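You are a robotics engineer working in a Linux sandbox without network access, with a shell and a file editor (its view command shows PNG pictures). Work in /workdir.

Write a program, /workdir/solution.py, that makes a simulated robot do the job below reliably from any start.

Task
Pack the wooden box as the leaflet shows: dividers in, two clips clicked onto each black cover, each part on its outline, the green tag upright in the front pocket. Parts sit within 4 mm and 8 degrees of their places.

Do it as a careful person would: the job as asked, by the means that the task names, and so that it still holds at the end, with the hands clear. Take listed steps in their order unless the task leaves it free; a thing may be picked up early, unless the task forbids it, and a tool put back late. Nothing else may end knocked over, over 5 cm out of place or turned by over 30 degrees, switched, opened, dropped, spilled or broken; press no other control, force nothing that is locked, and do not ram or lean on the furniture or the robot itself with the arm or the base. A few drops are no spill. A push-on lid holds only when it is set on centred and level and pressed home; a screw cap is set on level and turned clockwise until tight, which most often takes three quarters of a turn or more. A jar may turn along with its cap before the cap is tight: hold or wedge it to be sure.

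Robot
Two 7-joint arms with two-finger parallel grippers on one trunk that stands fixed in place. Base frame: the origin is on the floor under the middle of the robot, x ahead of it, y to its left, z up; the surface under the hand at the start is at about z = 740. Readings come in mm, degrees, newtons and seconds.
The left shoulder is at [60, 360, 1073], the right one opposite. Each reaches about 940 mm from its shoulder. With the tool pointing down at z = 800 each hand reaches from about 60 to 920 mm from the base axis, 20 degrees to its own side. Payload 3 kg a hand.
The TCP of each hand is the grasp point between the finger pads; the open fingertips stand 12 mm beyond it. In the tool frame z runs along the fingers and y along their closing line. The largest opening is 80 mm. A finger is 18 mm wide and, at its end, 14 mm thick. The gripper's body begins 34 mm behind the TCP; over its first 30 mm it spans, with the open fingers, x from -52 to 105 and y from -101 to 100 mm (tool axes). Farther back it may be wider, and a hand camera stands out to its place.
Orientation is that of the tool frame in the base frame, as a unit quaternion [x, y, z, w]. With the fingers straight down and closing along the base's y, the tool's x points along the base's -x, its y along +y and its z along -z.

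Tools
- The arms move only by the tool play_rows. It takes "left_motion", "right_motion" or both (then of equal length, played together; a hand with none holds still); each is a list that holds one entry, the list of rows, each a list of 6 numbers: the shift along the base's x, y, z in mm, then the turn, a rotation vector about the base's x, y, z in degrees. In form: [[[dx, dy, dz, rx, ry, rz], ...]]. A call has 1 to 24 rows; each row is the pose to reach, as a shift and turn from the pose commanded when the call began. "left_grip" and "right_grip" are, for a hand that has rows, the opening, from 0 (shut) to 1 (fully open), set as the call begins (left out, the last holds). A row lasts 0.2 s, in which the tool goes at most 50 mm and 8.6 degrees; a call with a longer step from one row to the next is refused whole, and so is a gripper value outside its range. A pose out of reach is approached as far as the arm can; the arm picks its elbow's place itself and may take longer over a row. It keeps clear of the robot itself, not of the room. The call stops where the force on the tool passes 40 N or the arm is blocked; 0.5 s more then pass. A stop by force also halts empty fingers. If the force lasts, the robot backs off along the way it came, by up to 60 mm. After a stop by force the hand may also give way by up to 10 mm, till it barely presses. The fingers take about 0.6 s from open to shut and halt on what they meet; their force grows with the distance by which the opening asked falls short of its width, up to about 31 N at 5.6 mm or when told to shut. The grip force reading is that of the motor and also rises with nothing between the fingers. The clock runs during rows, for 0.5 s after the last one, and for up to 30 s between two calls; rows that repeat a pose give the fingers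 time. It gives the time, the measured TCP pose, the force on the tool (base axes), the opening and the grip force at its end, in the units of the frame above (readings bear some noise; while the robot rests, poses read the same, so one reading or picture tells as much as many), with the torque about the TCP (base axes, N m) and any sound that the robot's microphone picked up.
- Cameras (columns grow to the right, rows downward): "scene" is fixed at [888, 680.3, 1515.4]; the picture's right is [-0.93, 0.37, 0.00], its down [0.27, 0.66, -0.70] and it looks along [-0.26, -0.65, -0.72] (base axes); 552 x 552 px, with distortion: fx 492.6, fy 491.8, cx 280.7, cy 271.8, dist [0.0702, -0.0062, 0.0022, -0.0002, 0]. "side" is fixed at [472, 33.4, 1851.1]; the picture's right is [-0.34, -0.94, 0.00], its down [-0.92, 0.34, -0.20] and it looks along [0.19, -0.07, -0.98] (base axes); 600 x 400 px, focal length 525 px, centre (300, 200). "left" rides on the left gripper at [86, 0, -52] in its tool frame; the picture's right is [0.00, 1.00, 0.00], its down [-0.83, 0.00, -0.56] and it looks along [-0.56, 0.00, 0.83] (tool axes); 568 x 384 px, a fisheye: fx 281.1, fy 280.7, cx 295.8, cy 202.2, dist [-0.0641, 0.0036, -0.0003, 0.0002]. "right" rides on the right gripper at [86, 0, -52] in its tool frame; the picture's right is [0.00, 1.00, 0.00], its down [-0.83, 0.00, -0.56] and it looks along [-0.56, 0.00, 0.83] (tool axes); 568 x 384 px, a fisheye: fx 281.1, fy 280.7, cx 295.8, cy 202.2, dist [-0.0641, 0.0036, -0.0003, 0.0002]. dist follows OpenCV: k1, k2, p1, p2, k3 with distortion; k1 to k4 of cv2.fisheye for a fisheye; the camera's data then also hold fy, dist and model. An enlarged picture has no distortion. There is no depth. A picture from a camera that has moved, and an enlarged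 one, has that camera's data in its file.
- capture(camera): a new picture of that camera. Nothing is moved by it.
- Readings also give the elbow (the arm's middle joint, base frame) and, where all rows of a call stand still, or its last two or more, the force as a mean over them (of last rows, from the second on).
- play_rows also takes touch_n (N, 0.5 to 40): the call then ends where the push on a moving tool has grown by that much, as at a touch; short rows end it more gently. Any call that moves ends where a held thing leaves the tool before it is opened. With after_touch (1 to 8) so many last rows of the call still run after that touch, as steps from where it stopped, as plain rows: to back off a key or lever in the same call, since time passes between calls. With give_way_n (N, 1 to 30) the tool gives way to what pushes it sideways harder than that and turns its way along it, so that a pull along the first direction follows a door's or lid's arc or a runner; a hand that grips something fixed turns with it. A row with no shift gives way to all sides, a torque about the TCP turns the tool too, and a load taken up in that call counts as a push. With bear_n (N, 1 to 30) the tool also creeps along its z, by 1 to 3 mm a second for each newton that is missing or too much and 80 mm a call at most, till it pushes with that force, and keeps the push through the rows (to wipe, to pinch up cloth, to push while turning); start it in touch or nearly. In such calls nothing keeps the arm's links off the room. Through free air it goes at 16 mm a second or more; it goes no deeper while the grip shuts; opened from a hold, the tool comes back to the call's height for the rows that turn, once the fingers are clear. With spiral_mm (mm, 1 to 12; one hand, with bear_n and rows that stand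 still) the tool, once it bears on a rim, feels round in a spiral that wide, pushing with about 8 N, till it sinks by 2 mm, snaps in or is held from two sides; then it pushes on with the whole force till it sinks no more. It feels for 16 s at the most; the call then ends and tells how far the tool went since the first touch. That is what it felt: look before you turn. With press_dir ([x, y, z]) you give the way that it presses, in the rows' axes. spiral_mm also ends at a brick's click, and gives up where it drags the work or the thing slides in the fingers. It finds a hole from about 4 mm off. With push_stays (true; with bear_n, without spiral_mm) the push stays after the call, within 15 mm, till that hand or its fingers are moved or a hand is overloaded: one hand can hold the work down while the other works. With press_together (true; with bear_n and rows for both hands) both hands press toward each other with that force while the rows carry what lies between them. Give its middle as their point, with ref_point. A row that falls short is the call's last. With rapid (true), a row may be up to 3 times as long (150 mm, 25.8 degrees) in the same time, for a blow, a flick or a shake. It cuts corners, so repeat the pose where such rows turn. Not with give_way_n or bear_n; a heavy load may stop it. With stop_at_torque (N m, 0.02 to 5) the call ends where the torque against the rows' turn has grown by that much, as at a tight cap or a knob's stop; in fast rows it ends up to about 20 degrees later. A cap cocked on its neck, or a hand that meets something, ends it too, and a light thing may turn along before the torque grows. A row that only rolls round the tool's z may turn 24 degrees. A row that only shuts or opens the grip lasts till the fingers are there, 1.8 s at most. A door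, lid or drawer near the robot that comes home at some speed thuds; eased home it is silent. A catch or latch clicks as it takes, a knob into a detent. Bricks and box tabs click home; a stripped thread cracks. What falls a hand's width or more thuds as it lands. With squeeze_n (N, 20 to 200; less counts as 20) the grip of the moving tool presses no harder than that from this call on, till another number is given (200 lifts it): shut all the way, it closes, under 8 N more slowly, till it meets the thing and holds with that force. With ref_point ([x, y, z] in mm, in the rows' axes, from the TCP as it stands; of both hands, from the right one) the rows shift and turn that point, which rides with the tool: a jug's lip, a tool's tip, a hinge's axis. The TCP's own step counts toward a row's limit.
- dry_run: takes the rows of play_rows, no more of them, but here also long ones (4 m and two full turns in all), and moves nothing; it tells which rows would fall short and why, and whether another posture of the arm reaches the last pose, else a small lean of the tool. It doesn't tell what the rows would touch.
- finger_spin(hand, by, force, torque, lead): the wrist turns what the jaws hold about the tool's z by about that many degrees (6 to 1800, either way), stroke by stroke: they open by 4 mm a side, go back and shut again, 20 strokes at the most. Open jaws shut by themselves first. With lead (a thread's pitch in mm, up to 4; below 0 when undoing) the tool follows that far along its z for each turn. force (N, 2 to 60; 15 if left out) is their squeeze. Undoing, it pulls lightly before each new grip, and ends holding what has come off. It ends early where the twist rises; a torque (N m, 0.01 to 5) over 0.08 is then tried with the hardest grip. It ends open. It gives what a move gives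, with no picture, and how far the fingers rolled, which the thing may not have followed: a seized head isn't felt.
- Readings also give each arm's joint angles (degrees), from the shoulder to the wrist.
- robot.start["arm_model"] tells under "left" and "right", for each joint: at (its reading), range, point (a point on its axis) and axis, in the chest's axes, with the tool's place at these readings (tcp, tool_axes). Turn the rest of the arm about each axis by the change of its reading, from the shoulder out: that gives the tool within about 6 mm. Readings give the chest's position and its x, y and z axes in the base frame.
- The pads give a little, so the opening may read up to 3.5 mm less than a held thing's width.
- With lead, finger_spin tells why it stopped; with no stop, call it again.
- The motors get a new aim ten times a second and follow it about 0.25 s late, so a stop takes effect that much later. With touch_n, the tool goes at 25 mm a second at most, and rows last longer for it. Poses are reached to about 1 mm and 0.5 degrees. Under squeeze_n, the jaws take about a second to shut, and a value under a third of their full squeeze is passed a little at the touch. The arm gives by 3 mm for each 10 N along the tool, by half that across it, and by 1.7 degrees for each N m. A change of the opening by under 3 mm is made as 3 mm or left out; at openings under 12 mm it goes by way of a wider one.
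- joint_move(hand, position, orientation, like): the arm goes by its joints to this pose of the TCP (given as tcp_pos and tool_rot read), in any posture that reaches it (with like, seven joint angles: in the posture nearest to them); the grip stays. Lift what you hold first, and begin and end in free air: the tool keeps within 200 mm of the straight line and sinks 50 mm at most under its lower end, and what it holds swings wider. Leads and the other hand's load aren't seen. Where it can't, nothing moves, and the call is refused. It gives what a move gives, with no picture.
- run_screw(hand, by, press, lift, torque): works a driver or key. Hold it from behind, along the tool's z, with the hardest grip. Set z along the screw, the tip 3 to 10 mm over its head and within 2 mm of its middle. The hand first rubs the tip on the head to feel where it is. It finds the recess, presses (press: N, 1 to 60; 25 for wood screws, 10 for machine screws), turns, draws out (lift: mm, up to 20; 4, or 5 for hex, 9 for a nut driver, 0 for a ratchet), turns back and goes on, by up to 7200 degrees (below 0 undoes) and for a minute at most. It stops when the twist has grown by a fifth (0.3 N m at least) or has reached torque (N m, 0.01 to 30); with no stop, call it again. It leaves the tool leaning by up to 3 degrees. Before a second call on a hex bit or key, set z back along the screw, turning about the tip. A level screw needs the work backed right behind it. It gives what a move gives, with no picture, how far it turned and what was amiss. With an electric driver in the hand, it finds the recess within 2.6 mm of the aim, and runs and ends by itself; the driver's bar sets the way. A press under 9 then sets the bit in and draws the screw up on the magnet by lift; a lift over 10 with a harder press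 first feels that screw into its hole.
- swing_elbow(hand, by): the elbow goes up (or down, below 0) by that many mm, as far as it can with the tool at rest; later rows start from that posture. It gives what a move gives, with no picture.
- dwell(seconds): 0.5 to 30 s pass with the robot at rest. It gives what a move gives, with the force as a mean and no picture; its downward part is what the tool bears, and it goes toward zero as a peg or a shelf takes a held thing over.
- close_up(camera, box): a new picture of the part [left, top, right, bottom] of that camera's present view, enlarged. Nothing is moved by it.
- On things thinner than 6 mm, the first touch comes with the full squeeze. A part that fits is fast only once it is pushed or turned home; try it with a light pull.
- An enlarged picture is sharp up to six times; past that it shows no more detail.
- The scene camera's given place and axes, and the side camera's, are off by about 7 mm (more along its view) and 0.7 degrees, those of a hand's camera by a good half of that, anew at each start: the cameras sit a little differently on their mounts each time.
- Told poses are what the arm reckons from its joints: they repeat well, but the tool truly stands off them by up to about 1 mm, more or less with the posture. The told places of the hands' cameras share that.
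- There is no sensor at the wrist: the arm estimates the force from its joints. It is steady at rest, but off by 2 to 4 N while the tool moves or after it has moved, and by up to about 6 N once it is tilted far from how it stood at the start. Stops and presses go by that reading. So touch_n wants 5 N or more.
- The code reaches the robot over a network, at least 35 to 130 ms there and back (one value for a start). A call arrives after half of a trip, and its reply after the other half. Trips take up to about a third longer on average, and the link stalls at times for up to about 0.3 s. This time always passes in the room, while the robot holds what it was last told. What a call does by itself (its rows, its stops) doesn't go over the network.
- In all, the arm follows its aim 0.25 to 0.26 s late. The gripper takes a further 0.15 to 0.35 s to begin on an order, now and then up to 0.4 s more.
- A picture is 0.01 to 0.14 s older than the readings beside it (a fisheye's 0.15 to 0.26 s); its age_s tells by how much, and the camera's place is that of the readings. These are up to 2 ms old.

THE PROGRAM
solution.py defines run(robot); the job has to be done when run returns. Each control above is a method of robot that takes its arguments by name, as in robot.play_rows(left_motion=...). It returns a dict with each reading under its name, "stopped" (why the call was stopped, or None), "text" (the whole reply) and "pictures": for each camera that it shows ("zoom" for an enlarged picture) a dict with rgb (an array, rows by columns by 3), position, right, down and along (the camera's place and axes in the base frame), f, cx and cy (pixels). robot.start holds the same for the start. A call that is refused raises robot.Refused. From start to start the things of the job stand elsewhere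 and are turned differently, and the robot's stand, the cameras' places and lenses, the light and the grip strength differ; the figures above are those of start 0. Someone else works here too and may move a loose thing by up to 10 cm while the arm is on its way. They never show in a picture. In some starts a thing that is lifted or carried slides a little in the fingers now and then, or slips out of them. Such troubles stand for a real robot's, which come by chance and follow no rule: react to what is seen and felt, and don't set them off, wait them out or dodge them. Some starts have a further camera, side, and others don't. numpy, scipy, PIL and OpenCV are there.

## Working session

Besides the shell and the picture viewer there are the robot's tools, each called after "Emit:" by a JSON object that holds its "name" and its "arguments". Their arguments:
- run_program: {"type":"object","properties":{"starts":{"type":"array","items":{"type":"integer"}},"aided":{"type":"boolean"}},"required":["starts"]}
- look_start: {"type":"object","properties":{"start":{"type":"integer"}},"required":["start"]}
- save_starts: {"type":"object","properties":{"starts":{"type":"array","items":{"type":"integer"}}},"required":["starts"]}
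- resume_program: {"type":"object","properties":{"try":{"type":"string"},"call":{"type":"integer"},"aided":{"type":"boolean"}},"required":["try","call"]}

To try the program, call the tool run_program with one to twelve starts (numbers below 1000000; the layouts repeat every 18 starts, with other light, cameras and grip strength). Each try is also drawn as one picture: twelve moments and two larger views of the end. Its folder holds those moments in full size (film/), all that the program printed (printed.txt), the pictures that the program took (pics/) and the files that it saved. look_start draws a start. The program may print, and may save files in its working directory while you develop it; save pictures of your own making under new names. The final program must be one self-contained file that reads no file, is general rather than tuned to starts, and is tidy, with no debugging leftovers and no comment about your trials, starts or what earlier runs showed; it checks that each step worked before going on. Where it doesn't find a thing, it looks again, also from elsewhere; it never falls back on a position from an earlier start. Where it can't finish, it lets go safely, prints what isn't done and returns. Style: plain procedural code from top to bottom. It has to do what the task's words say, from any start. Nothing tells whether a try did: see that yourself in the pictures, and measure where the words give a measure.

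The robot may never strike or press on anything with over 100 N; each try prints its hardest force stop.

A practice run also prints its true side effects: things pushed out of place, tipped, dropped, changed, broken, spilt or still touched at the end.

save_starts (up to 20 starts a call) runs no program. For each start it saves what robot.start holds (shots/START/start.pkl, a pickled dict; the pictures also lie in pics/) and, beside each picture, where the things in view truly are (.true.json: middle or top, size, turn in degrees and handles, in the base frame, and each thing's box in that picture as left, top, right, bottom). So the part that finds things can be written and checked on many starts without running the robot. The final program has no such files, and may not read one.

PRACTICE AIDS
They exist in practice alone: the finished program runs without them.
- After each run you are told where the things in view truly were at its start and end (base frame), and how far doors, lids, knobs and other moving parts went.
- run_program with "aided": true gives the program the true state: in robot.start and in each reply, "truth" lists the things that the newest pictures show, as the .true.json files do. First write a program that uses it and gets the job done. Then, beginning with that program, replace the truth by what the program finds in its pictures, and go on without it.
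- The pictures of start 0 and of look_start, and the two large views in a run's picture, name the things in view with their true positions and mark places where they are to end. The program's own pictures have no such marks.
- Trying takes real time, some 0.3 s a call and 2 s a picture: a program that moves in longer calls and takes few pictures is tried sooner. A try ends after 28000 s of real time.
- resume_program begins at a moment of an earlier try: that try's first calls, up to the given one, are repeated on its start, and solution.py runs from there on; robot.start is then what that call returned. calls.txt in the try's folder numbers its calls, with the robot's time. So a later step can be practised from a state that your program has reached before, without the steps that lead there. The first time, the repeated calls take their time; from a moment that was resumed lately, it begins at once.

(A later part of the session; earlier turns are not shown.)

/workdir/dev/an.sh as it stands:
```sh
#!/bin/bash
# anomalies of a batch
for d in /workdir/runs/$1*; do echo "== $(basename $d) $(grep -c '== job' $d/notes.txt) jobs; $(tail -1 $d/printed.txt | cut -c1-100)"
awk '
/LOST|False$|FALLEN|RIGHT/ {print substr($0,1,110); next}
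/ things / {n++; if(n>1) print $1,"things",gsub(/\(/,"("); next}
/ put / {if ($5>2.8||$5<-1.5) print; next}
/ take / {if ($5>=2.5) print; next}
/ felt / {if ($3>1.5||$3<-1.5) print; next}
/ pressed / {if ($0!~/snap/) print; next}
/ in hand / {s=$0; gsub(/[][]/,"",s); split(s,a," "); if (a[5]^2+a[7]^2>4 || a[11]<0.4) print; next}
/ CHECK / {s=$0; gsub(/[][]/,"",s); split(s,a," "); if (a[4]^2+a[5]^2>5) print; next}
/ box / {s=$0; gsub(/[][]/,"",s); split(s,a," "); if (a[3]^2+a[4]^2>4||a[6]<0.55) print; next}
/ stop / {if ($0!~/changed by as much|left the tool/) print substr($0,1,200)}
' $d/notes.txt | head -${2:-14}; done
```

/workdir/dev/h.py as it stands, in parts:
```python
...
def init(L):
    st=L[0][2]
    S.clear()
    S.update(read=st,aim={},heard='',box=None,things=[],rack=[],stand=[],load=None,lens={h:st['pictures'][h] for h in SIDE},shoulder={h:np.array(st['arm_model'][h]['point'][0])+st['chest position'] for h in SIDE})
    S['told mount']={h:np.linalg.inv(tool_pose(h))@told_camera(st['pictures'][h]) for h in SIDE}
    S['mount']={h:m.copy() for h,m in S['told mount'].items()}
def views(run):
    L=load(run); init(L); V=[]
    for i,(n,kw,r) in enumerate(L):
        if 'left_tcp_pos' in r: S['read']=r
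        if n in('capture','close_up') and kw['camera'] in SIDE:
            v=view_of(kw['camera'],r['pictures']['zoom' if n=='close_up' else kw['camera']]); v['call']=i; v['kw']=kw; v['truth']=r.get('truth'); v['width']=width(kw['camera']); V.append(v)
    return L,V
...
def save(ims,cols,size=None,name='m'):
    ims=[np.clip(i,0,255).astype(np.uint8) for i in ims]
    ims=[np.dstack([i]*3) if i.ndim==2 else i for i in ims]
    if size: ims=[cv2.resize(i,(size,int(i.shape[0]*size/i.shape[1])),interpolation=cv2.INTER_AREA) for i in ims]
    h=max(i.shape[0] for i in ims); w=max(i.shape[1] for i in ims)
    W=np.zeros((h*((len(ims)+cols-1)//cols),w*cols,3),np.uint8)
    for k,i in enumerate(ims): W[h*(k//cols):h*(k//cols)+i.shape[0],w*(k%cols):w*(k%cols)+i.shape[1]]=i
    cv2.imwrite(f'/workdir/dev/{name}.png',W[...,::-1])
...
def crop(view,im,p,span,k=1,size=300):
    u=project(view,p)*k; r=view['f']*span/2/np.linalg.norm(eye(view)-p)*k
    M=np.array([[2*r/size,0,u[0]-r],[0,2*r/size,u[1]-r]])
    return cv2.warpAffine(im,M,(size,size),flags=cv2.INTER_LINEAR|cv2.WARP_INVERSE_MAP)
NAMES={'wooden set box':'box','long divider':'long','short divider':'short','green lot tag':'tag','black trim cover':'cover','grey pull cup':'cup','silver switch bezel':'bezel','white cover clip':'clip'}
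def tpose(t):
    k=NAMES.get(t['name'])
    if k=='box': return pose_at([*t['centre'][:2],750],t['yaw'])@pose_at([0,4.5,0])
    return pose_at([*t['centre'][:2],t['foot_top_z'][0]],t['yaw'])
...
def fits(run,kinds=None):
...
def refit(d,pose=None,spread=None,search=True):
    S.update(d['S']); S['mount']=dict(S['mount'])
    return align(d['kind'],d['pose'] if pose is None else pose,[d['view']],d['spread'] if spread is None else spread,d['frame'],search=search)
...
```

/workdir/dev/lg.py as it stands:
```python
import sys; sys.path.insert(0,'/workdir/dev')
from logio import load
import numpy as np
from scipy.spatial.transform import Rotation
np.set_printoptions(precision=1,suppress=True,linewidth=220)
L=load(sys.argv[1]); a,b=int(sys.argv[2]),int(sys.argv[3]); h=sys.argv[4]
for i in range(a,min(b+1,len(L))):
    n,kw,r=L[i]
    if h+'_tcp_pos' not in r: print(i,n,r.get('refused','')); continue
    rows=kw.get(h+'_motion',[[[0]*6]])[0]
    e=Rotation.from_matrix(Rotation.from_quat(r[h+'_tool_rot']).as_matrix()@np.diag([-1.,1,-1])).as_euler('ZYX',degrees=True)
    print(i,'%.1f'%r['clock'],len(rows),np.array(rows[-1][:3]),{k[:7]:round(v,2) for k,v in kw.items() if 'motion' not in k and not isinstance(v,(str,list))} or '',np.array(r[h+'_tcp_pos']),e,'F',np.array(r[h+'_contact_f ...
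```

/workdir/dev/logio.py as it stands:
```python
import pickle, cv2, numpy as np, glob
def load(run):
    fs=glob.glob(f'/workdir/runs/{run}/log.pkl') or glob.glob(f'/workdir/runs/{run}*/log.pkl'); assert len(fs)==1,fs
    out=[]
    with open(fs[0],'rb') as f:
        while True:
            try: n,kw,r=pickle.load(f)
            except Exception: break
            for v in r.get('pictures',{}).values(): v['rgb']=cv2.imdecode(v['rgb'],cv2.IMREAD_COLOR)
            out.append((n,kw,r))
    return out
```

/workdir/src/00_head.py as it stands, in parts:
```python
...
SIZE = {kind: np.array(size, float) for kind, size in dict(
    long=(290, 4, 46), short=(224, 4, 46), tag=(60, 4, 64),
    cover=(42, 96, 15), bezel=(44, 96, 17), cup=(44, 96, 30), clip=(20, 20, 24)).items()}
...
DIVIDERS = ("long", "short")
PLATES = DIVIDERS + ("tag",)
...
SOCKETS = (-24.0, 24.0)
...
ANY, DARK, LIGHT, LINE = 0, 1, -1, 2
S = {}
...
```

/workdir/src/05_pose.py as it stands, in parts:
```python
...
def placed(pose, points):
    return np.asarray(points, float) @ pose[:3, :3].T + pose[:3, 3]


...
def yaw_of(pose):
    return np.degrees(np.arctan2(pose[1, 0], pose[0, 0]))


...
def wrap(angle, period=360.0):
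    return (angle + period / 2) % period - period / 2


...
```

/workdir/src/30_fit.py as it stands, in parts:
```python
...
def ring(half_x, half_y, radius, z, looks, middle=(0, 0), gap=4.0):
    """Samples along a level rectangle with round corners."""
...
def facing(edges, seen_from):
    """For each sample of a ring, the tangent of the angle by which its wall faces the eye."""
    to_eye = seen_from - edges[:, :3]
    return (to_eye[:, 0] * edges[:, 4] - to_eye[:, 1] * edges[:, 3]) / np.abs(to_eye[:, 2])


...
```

View /workdir/dev/m.png

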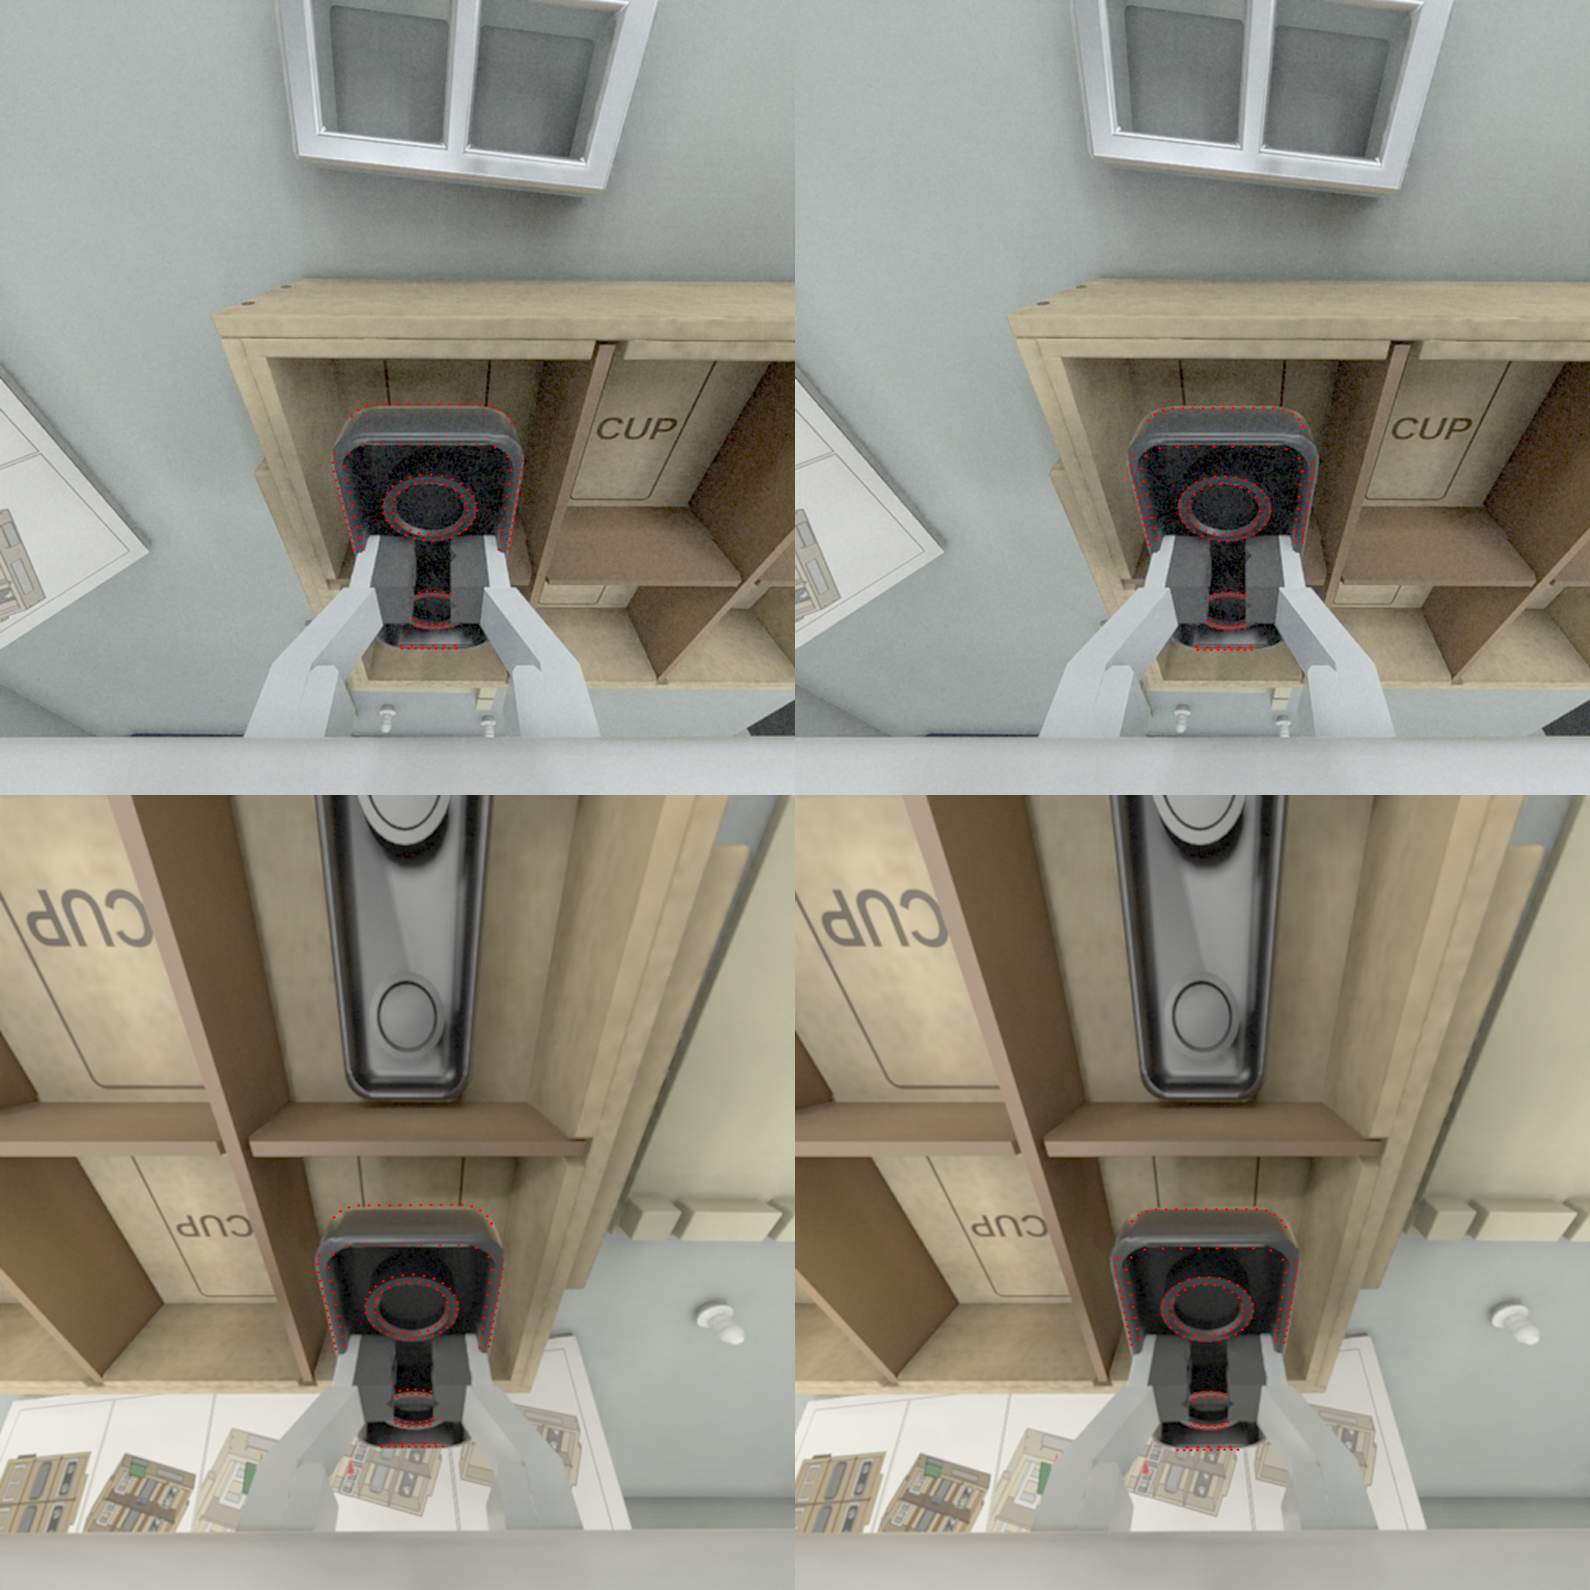

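```bash
cd /workdir && cat >> dev/h.py <<'E'
def fits_t(run,kinds=None):
    """fits with the true pose of the nearest thing of that kind"""
    F=fits(run,kinds); L=load(run)
    for d in F:
        T=[t for t in (L[d['n']][2].get('truth') or []) if NAMES.get(t['name'])==d['kind']]
        if T:
            t=min(T,key=lambda t:np.linalg.norm(np.array(t['centre'][:2])-d['out'][0][:2,3])); d['t']=t; d['true']=tpose(t)
    return [d for d in F if 'true' in d]
def err(d,pose):
    """error of the thing's middle in the tool's x,y and base z; yaw"""
    k=d['kind']; mid=placed(pose,[0,0,SIZE[k][2]/2]) if k!='box' else pose[:3,3]; tm=np.array(d['t']['centre']) if k!='box' else d['true'][:3,3]
    e=mid-tm; return np.r_[e@d['tool'][:3,:2],e[2],wrap(yaw_of(pose)-d['t']['yaw'],180) if k!='clip' else 0]
E
cat > dev/t6.py <<'E'
exec(open('/workdir/dev/h.py').read())
import collections
R=collections.defaultdict(list); ALL=[]
for s in range(126,138):
    run='016_start%d'%s; prev=None
    for d in fits_t(run):
        if d['out'][1]<0.33: continue
        where='hand-still' if d['frame'] is not None and prev!=d['n'] else 'hand-slid' if d['frame'] is not None else 'box' if d['out'][0][2,3]>748 else 'table'
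        prev=d['n']; e=err(d,d['out'][0])
        if np.abs(e[:2]).max()<8: R[d['kind'],where].append(np.r_[e,d['out'][1]])
        if d['kind'] in('cover','cup','bezel','long','short','tag'): d['where']=where; d['view'].pop('colour'); ALL.append(d)
for k in sorted(R): a=np.array(R[k]); print(k,len(a),'mean',a.mean(0),'sd',a.std(0))
pickle.dump(ALL,open('/tmp/f016.pkl','wb'))
E
python dev/t6.py
```

```text
('bezel', 'box') 20 mean [ 0.55  0.    0.5  -0.1   0.52] sd [0.5  0.75 0.   0.49 0.09]
('bezel', 'hand-slid') 22 mean [-0.18 -0.06 -0.59 -0.36  0.66] sd [0.92 0.61 0.47 0.56 0.07]
('bezel', 'hand-still') 22 mean [ 0.74  0.04  0.16 -0.34  0.52] sd [0.63 0.63 0.47 0.54 0.08]
('bezel', 'table') 45 mean [ 0.77 -0.24  0.5  -0.09  0.68] sd [0.75 0.88 0.   0.61 0.13]
('box', 'box') 344 mean [ 0.29 -0.12  0.28 -0.06  0.78] sd [1.33 1.11 1.09 0.29 0.08]
('box', 'table') 10 mean [-1.53 -2.32 -4.39  0.11  0.86] sd [2.76 3.71 0.61 0.39 0.04]
('clip', 'box') 46 mean [-0.06  0.05 -0.1   0.    0.89] sd [0.41 0.45 0.   0.   0.05]
('clip', 'hand-slid') 46 mean [-0.4   0.01  0.    0.    0.67] sd [0.46 0.48 0.41 0.   0.14]
('clip', 'hand-still') 48 mean [-0.34  0.    0.07  0.    0.66] sd [0.59 0.46 0.46 0.   0.14]
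('clip', 'table') 58 mean [0.03 0.12 0.14 0.   0.81] sd [1.01 0.47 0.73 0.   0.09]
('cover', 'box') 112 mean [-0.04 -0.12  0.5   0.14  0.58] sd [0.51 0.54 0.   0.33 0.08]
('cover', 'hand-slid') 26 mean [-1.86 -0.08 -0.68 -0.11  0.65] sd [0.66 0.47 0.63 0.35 0.04]
('cover', 'hand-still') 29 mean [-0.59 -0.14  0.23 -0.01  0.51] sd [0.8  0.42 0.45 0.35 0.08]
('cover', 'table') 33 mean [-0.37 -0.03  0.5   0.05  0.59] sd [0.42 0.5  0.   0.35 0.04]
('cup', 'box') 19 mean [ 0.28  0.16 -0.   -0.11  0.95] sd [0.49 0.54 0.   0.22 0.02]
('cup', 'hand-slid') 19 mean [-0.05  0.04  0.12 -0.12  0.76] sd [0.49 0.41 0.28 0.34 0.08]
('cup', 'hand-still') 20 mean [-0.03  0.05  0.08 -0.14  0.68] sd [0.83 0.38 0.34 0.32 0.1 ]
('cup', 'table') 27 mean [ 0.1  -0.05  0.   -0.1   0.84] sd [0.58 0.63 0.   0.31 0.11]
('long', 'table') 14 mean [ 0.35 -0.19  0.    0.19  0.89] sd [0.36 0.7  0.   0.14 0.05]
('short', 'table') 31 mean [ 0.19 -0.15 -0.45  0.12  0.88] sd [1.41 1.3  2.47 0.17 0.1 ]
('tag', 'box') 9 mean [-0.29  0.24 -0.    0.03  0.75] sd [0.36 0.36 0.   0.38 0.11]
('tag', 'hand-slid') 11 mean [-0.7   0.01 -0.34  0.1   0.83] sd [0.48 0.46 0.41 0.45 0.06]
('tag', 'hand-still') 11 mean [0.05 0.08 0.59 0.03 0.63] sd [0.44 0.43 1.72 0.68 0.14]
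('tag', 'table') 14 mean [0.39 0.09 0.   0.07 0.71] sd [0.72 0.7  0.   0.34 0.09]
```

```bash
cd /workdir && cat > dev/t7.py <<'E'
exec(open('/workdir/dev/h.py').read())
A=[d for d in pickle.load(open('/tmp/f016.pkl','rb')) if d['kind']=='cover']
for d in A: d['view']['colour']=d['view']['rgb'].astype(np.float32)
H=[d for d in A if d['where']=='hand-still'][::2]; T=[d for d in A if d['where']=='table'][::3]; B=[d for d in A if d['where']=='box' and d['S']['load'] is None and not any(t['kind']=='clip' and t['step'] is not None for t in d['S']['things'])][::2]
P=dict(tx=20.8,ty=47.5,tr=9,tz=14.5,fx=21,fy=47.75,fr=9,fz=1.5,ix=18.4,iy=45.3,ir=7,iz=14.5,s1=9.3,s2=11.7,sz=13)
def cover_edges(seen_from,clips):
    top,foot=ring(P['tx'],P['ty'],P['tr'],P['tz'],DARK,gap=2.5),ring(P['fx'],P['fy'],P['fr'],P['fz'],DARK,gap=2.5)
    rows=[top[facing(top,seen_from)<=0],foot[facing(foot,seen_from)>0],ring(P['ix'],P['iy'],P['ir'],P['iz'],DARK,gap=4)]
    for y in SOCKETS: rows+=[ring(r,r,r,P['sz'],l,(0,y),2.5) for r,l in((P['s1'],DARK),(P['s2'],LIGHT))]
    return np.vstack(rows)
for d in H: d['spread']=[0.8,0.7,0.3,d['spread'][3],0.2,0.7]; d['start']=refit(d)[0]
for d in T+B: d['start']=d['out'][0]
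def score(): return np.array([np.mean([refit(d,d['start'],search=False)[1] for d in G]) for G in(H,T,B)])
print(len(H),len(T),len(B),score())
for it in range(2):
    for k in P:
        o=P[k]; vals=o+np.array([-.7,-.3,0,.3,.7])*(3 if k[1]=='r' else 2 if k[1]=='z' else 1)/(1+it*0.5); res=[]
        for v in vals: P[k]=v; res.append(score().mean())
        P[k]=round(float(vals[np.argmax(res)]),2)
    print(P,score(),flush=True)
    for d in H+T+B: d['start']=refit(d,d['start'],search=False)[0]
for w in('hand-slid','table','box'):
    G=[d for d in A if d['where']==w]; E=np.array([np.r_[err(d,r[0]),r[1]] for d in G for r in [refit(d)]]); print(w,E.mean(0),E.std(0))
E
time python dev/t7.py
```

```text
15 12 16 [0.6  0.58 0.53]
{'tx': 20.8, 'ty': 47.8, 'tr': 8.1, 'tz': 13.9, 'fx': 20.3, 'fy': 47.05, 'fr': 8.1, 'fz': 1.5, 'ix': 18.7, 'iy': 45.6, 'ir': 7.0, 'iz': 13.9, 's1': 9.6, 's2': 11.7, 'sz': 13.0} [0.68 0.64 0.58]
{'tx': 21.0, 'ty': 48.0, 'tr': 8.1, 'tz': 13.5, 'fx': 20.77, 'fy': 47.52, 'fr': 8.7, 'fz': 1.9, 'ix': 18.7, 'iy': 45.6, 'ir': 7.0, 'iz': 14.3, 's1': 9.4, 's2': 11.7, 'sz': 13.0} [0.7  0.63 0.63]
hand-slid [-1.34 -0.07 -0.23 -0.11  0.72] [0.66 0.45 0.67 0.35 0.04]
table [-0.09  0.46  0.5   0.07  0.63] [2.62 2.72 0.   0.36 0.07]
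box [-0.11 -0.11  0.5   0.15  0.55] [0.96 0.76 0.   0.37 0.12]
real	1m58.148s
user	2m7.974s
sys	0m1.366s
```

```bash
cd /workdir && grep -v " press " runs/016_start126/notes.txt | sed -n 8,50p | sed 's/stopped in row \([0-9]*\) ([a-z ]*): the force on the tool changed by as much.*tool got/touch r\1/; s/ \[[^][]*, [^][]*, [^][]*, [^][]*, [^][]*, [^][]*, [^][]*\]$//' | cut -c1-130
```

```text
#63 put long left 0.30 1.20
#69 stop left touch r24 [715.3 -9.8 808.1] for [714.5 -9.1 803.6]
#70 stop left touch r7 [713.9 -9.0 808.2] for [714.5 -9.1 803.0]
#70 felt 0.20 0.70
#71 == job short left 0 0 0 [695.2 320.0] [716.9 38.2] True 7.02
#74 measure short [-0.7 0.2 0.1] 0.83 1.00 True
#79 take short left -0.30 3.00 1.00
#82 box [-0.0 -1.5 0.3] 0.79 0.69
#87 stop left touch r24 [686.3 38.9 805.1] for [685.8 38.5 801.2]
#88 stop left touch r7 [686.1 39.0 805.0] for [685.8 38.5 796.5]
#88 put short left 11.00 0.40
#95 stop left touch r12 [664.7 320.0 800.9] for [665.3 320.6 792.8]
#96 stop left touch r7 [665.5 320.1 800.8] for [665.3 320.6 792.8]
#96 put short left 10.80 1.70
#99 == job short left 0 0 0 [694.5 320.2] [716.6 36.7] True 6.97
#102 measure short [0.4 0.1 0.3] 0.87 1.00 True
#107 take short left 0.60 3.00 2.10
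#110 box [-0.8 -0.0 0.2] 0.80 0.69
#117 put short left 0.60 1.20
#123 stop left touch r24 [686.0 37.9 808.1] for [686.5 37.9 804.1]
#124 stop left touch r6 [685.2 38.1 808.2] for [686.5 37.9 803.5]
#124 felt 0.20 1.70
#125 == job short left 0 0 0 [694.2 274.6] [711.0 -59.2] True 6.85
#128 measure short [0.7 1.0 0.1] 0.89 1.00 True
#133 take short left -0.50 3.00 -0.60
#135 stop left stopped in row 6 (left hand): the held thing left the tool; the commanded pose is now the measured one [668.5 199.3
#135 LOST short [698.5 199.0 812.1]
#143 things
#143 == job short left 0 0 0 [695.6 258.5] [711.0 -59.2] True 6.85
#146 measure short [10.1 -6.1 -0.5] 0.68 1.00 True
#148 measure short [-0.8 0.4 -0.1] 0.68 1.00 True
#153 take short left 0.40 3.40 1.80
#156 box [-0.4 0.0 -0.0] 0.76 0.65
#161 stop left touch r17 [681.3 -57.4 822.8] for [680.4 -57.9 802.0]
#162 stop left touch r15 [680.4 -57.4 815.6] for [680.5 -57.9 799.6]
#162 put short left 21.60 0.00
#169 put short left 5.80 5.70
#172 == job short left 0 0 0 [704.9 252.8] [710.5 -59.1] True 6.87
#175 measure short [-18.9 -8.4 0.1] 0.65 1.00 True
#177 measure short [1.5 0.7 -0.1] 0.60 1.00 True
#182 take short left 0.30 3.40 0.70
#185 box [0.2 -0.1 0.0] 0.75 0.64
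#191 put short left 4.50 3.40
```

```bash
cd /workdir && cat > dev/t8.py <<'E'
exec(open('/workdir/dev/h.py').read())
for run in sorted(glob.glob('/workdir/runs/%s*'%sys.argv[1])):
    run=run.split('/')[-1]; L=load(run); init(L); out=[]; f=open(f'/workdir/runs/{run}/fits.pkl','rb'); seen=set()
    while True:
        try: d=pickle.load(f)
        except EOFError: break
        ld=d['S']['load']
        if not ld or d['kind'] not in('box',) and d['frame'] is None or d['n'] in seen: continue
        seen.add(d['n']); k=ld['thing']['kind']
        if d['kind']=='box' and k not in DIVIDERS: continue
        mid=placed(d['tool']@ld['pose'],[0,0,SIZE[k][2]/2])
        T=[t for t in L[d['n']][2]['truth'] if NAMES.get(t['name'])==k]
        if not T: continue
        t=min(T,key=lambda t:np.linalg.norm(t['centre']-mid)); e=(t['centre']-mid)@d['tool'][:3,:3]
        if np.abs(e).max()>1.9 or (t['tilt']>1 and k in PLATES+('clip',)): out.append('#%d %s %s tilt %s'%(d['n'],k,np.round(e,1),t['tilt']))
    print(run,'; '.join(out))
E
python dev/t8.py 016; python - <<'E'
import sys; sys.path.insert(0,'/workdir/dev')
from logio import load
for run,n,name in(('016_start126',146,'short'),('016_start126',175,'short'),('016_start126',253,'short'),('016_start126',417,'clip'),('016_start128',351,'clip'),('016_start131',422,'cup'),('016_start132',365,'clip'),('016_start132',553,'bezel'),('016_start132',570,'bezel'),('016_start133',337,'clip')):
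    L=load(run)
    print(run,n,[(t['centre'],t['yaw'],t['tilt'],t['foot_top_z']) for t in L[n][2]['truth'] if name in t['name'] and t['centre'][2]!=771 and t['centre'][2]!=773])
E
```

```text
016_start126 #82 short [ 1.1  0.9 11.7] tilt 3; #156 short [  9.   -0.1 -14.1] tilt 1; #185 short [-10.6   0.4 -13.8] tilt 0; #217 short [  9.8   0.4 -13.9] tilt 1
016_start127 
016_start128 
016_start129 #490 cup [ 1.9 -1.1  4.4] tilt 5
016_start130 
016_start131 
016_start132 
016_start133 #79 short [ 0.  -0.3  2.9] tilt 3
016_start134 #56 long [-2.6 -0.   4. ] tilt 0; #261 clip [ 0.3 -0.   3. ] tilt 0; #580 tag [-0.2 -0.5  5.9] tilt 0
016_start135 #445 bezel [-2.3  0.4  0.3] tilt 0
016_start136 
016_start137 
016_start126 146 [([696.0, 261.0, 783.0], -1.0, 0, [760.0, 806.0])]
016_start126 175 [([697.0, 253.0, 783.0], -1.0, 0, [760.0, 806.0])]
016_start126 253 [([688.0, 231.0, 769.0], 0.0, 0, [746.0, 792.0])]
016_start126 417 [([645.0, 444.0, 752.0], -63.0, 0, [740.0, 764.0]), ([665.0, 386.0, 752.0], -96.0, 0, [740.0, 764.0]), ([727.0, 401.0, 752.0], 171.0, 0, [740.0, 764.0])]
016_start128 351 [([467.0, 342.0, 752.0], 176.0, 0, [740.0, 764.0]), ([658.0, 314.0, 754.0], 118.0, 105, [738.0, 770.0])]
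016_start131 422 [([519.0, -256.0, 759.0], 23.0, 84, [737.0, 782.0]), ([795.0, -220.0, 755.0], -95.0, 0, [740.0, 770.0])]
016_start132 365 [([705.0, 487.0, 752.0], -107.0, 0, [740.0, 764.0])]
016_start132 553 [([671.0, -31.0, 758.0], 84.0, 0, [750.0, 767.0]), ([810.0, -369.0, 748.0], 119.0, 0, [740.0, 757.0])]
016_start132 570 [([671.0, -31.0, 758.0], 84.0, 0, [750.0, 767.0]), ([805.0, -293.0, 748.0], 152.0, 0, [740.0, 757.0])]
016_start133 337 [([437.0, 352.0, 752.0], -86.0, 0, [740.0, 764.0]), ([745.0, 195.0, 748.0], -85.0, 105, [732.0, 764.0])]
```

```bash
cd /workdir
cat > dev/t9.py <<'E'
exec(open('/workdir/dev/h.py').read())
ims=[]
for run,n,p in(('016_start128',351,(658,314,754)),('016_start133',337,(745,195,748)),('016_start131',422,(519,-256,759)),('016_start126',143,(696,261,783))):
    L,V=views(run); S.update(pickle.load(open(sorted(glob.glob(f'/workdir/runs/{run}/state*'))[-1],'rb')))
    V=[v for v in V if n-7<v['call']<=n]
    print(run,[v['call'] for v in V])
    ims.append(cv2.resize(V[0]['rgb'],(444,300)))
    for v in V[:3]: ims.append(crop(v,v['rgb'],np.array(p,float),130 if '126' not in run else 300))
save(ims,4)
E
python dev/t9.py
```

```text
016_start128 [347, 349, 351]
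016_start133 [333, 335, 337]
016_start131 [418, 420, 422]
016_start126 [139, 141, 143]
```

View /workdir/dev/m.png

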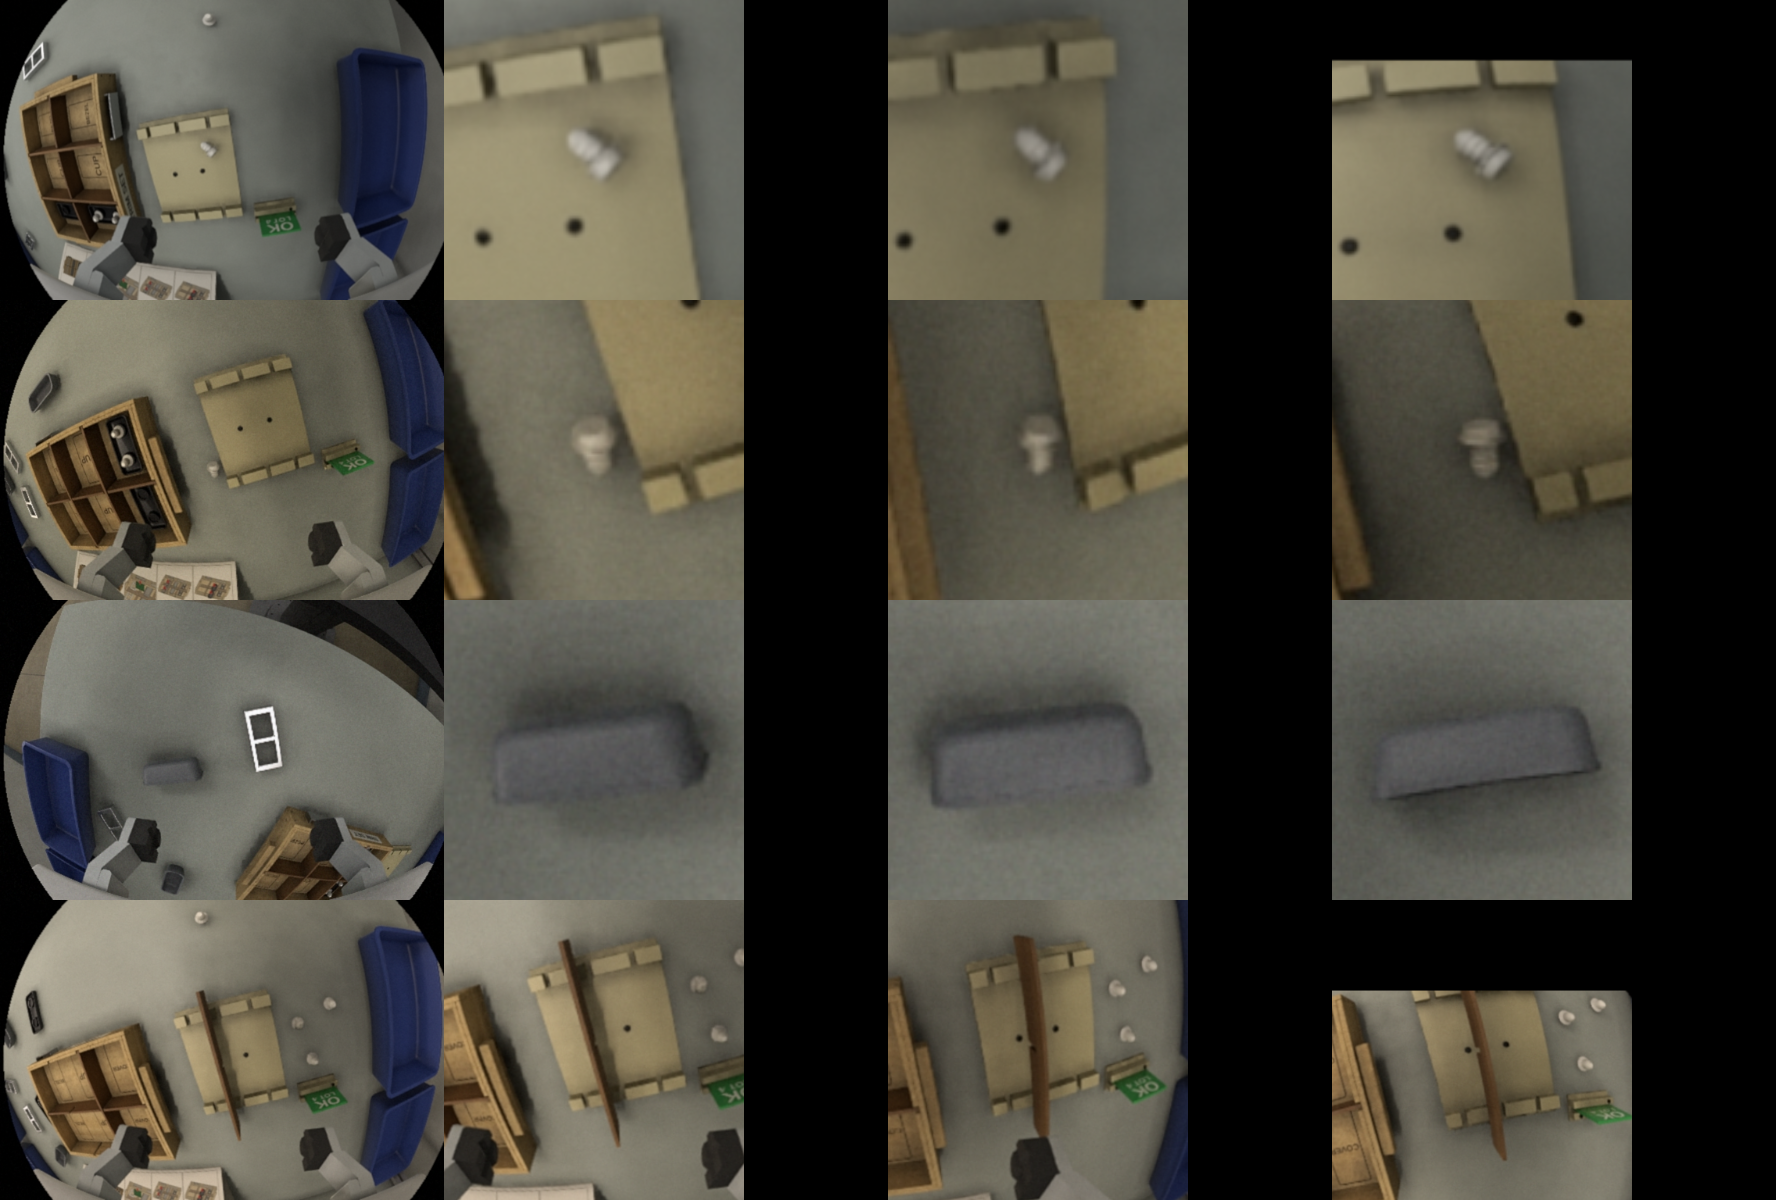

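```bash
cd /workdir && grep -E "^#3[4-9][0-9] " runs/016_start134/notes.txt | grep -v "stop " | cut -c1-110; python dev/lg.py 016_start134 362 391 left | cut -c1-150
```

```text
#347 box [-0.5 -0.3 -0.1] 0.86 0.47
#348 measure clip [-0.6 0.3 -0.0] 0.97 1.00 True
#348 CHECK clip [0.0 -1.0] -0.02
#348 == job clip left 0 8 0 [849.4 198.7] [574.6 25.7] True 45.71
#352 measure clip [0.1 -0.3 0.0] 0.90 1.00 True
#356 take clip left 0.43 10.70 0.90
#359 in hand clip [-0.3 -0.5 0.4 0.0 0.0 -0.0] 0.91 0.91 0.56
#360 box [-0.3 -0.2 0.0] 0.73 0.50
#361 measure cover [-0.4 0.1 -0.1] 0.55 1.00 True
#362 socket [0.1 0.1] 0.40 1.00
#367  press [0.1 -0.1 -5.6] 0.00 
#368  press [-0.3 -0.1 -4.4] -1.20 
#369  press [0.0 0.6 -3.3] -0.50 
#370  press [-0.8 -0.0 -3.2] -0.10 
#371  press [0.2 -0.1 -2.0] -1.30 
#372  press [0.1 -0.1 -1.5] 0.40 
#373  press [0.1 -0.1 -1.5] 1.50 
#374  press [0.0 -0.0 -1.4] 3.60 
#375  press [-0.1 0.2 -1.3] 5.80 
#376  press [-0.3 0.4 -1.2] 7.70 
#377  press [-0.4 0.4 -1.2] 9.30 
#378  press [-0.5 0.4 -1.2] 9.50 
#379  press [-0.7 0.4 -1.0] 11.50 
#380  press [-0.7 0.3 -0.9] 13.00 
#381  press [-0.2 0.1 0.1] 15.00 snap
#381 pressed [-0.2 0.1 0.1] 15.00 snap
#393 box [0.4 -0.5 -0.0] 0.74 0.68
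#394 measure clip [-1.0 1.1 0.0] 0.88 1.00 True
#394 CHECK clip [-1.0 -0.4] -0.12
#397 box [-1.2 -0.2 -0.1] 0.75 0.68
#398 measure cover [-2.9 2.2 -6.7] 0.63 1.00 True
#398 CHECK cover [-3.2 0.1] -6.81
#398 == job cover left 90 0 0 [563.6 4.2] [566.7 3.1] True 17.04
362 close_up 
363 606.3 3 [-11.1  44.  -14.6]  [573.2  28.  829.6] [-76.1  -7.4   0.1] F [-0.6 -1.   0.8] w 10.7  
364 609.9 15 [  0.9  -1.1 -41.6] {'touch_n': 8} [573.9  26.9 787.7] [-76.1  -8.1  -0.1] F [-1.2  0.8  0.1] w 10.7  
365 610.8 2 [ 0.2 -0.  -0.2]  [573.8  26.8 787.7] [-76.1  -8.   -0.2] F [-1.2  0.8  0. ] w 10.7  
366 611.8 2 [ 0.3  0.1 -0.2]  [573.8  26.8 787.7] [-76.1  -8.   -0.2] F [-1.3  0.9  0.1] w 10.7  
367 612.8 2 [ 0.3  0.1 -0.2]  [574.   27.  787.1] [-76.1  -7.8   0.3] F [0.5 1.4 1.7] w 10.7  
368 613.8 1 [ 0.1 -0.1 -0.9]  [574.4  27.  785.9] [-76.2  -8.2   0.5] F [-0.4  0.3  0.5] w 10.7  
369 614.6 1 [-0.2 -0.1 -0.9]  [574.1  26.3 784.8] [-76.2  -8.2   0.5] F [1.  0.8 1.2] w 10.7  
370 615.3 1 [ 0.   0.4 -0.9]  [574.9  26.9 784.7] [-76.1  -8.2   0.5] F [0.4 1.3 1.6] w 10.7  
371 616.1 1 [-0.5 -0.  -0.9]  [573.9  27.  783.5] [-76.2  -8.2   0.5] F [0.2 0.  0.4] w 10.7  
372 616.8 1 [ 0.1 -0.1 -0.9]  [574.  27. 783.] [-76.2  -8.2   0.5] F [0.  0.1 2.1] w 10.7  
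373 617.6 1 [ 0.1 -0.1 -0.9]  [574.  27. 783.] [-76.2  -8.2   0.5] F [-0.2  0.2  3.2] w 10.7  
374 618.4 1 [ 0.1 -0.1 -0.9]  [574.1  26.9 782.9] [-76.2  -8.2   0.5] F [-0.5  0.4  5.3] w 10.7  
375 619.1 1 [ 0.  -0.  -0.9]  [574.2  26.7 782.8] [-76.2  -8.3   0.5] F [-1.1  1.   7.5] w 10.7  
376 619.9 1 [-0.1  0.1 -0.9]  [574.4  26.5 782.7] [-76.2  -8.3   0.5] F [-1.5  1.3  9.4] w 10.7  
377 620.7 1 [-0.2  0.2 -0.9]  [574.5  26.5 782.7] [-76.2  -8.3   0.7] F [-0.6  0.4 11. ] w 10.7  
378 621.5 1 [-0.2  0.2 -0.9]  [574.6  26.5 782.7] [-76.2  -8.3   0.7] F [-0.7  0.3 11.2] w 10.7  
379 622.2 1 [-0.3  0.2 -0.9]  [574.8  26.5 782.5] [-76.2  -8.3   0.7] F [-1.2  0.6 13.2] w 10.7  
380 623.0 1 [-0.4  0.2 -0.9]  [574.8  26.6 782.4] [-76.2  -8.6   0.8] F [-0.4  0.1 14.7] w 10.7  
381 623.8 1 [-0.4  0.2 -0.9]  [574.3  26.8 781.4] [-76.2  -8.5   0.9] F [-1.1  2.3 16.7] w 10.7 snap 
382 624.5 1 [-0.1  0.1  1.2]  [574.2  26.7 781.4] [-76.2  -8.5   0.9] F [ 0.4  1.5 13.9] w 10.7  
383 625.3 1 [-0.1  0.1  1.2]  [574.2  26.8 781.5] [-76.2  -8.5   0.7] F [-0.1  0.1 12. ] w 10.7  
384 626.1 1 [-0.1  0.1  1.2]  [574.   27.  781.5] [-76.2  -8.5   0.7] F [0.1 0.  9.9] w 10.7  
385 626.8 1 [ 0.1 -0.1  1.2]  [573.4  27.6 781.5] [-76.2  -8.4   0.6] F [-0.3  0.2  7.9] w 10.7  
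386 627.6 1 [ 0.4 -0.4  1.2]  [573.3  27.7 781.6] [-76.2  -8.1   0.4] F [-1.1  1.5  4.8] w 10.7  
387 628.4 1 [ 0.5 -0.5  1.2]  [573.2  27.7 781.7] [-76.2  -8.1   0.4] F [-1.   1.5  2.8] w 10.7  
388 629.5 2 [0. 0. 0.] {'left_gr': 0.21} [573.1  27.7 781.7] [-76.2  -8.1   0.4] F [-1.1  1.4  2. ] w 16.8  
389 631.3 6 [ 0.  0. 22.]  [573.3  27.3 803.3] [-76.2  -8.1   0.4] F [-0.5  0.5 -0.1] w 16.8  
390 632.7 4 [ 0.  0. 45.]  [573.1  27.3 848.2] [-76.1  -8.1   0.4] F [0.7 2.  0.8] w 16.8  
391 634.7 2 [0. 0. 0.] {'left_gr': 1.0} [573.1  27.2 848.2] [-76.1  -8.1   0.4] F [0.7 1.9 0.9] w 79.8  
```

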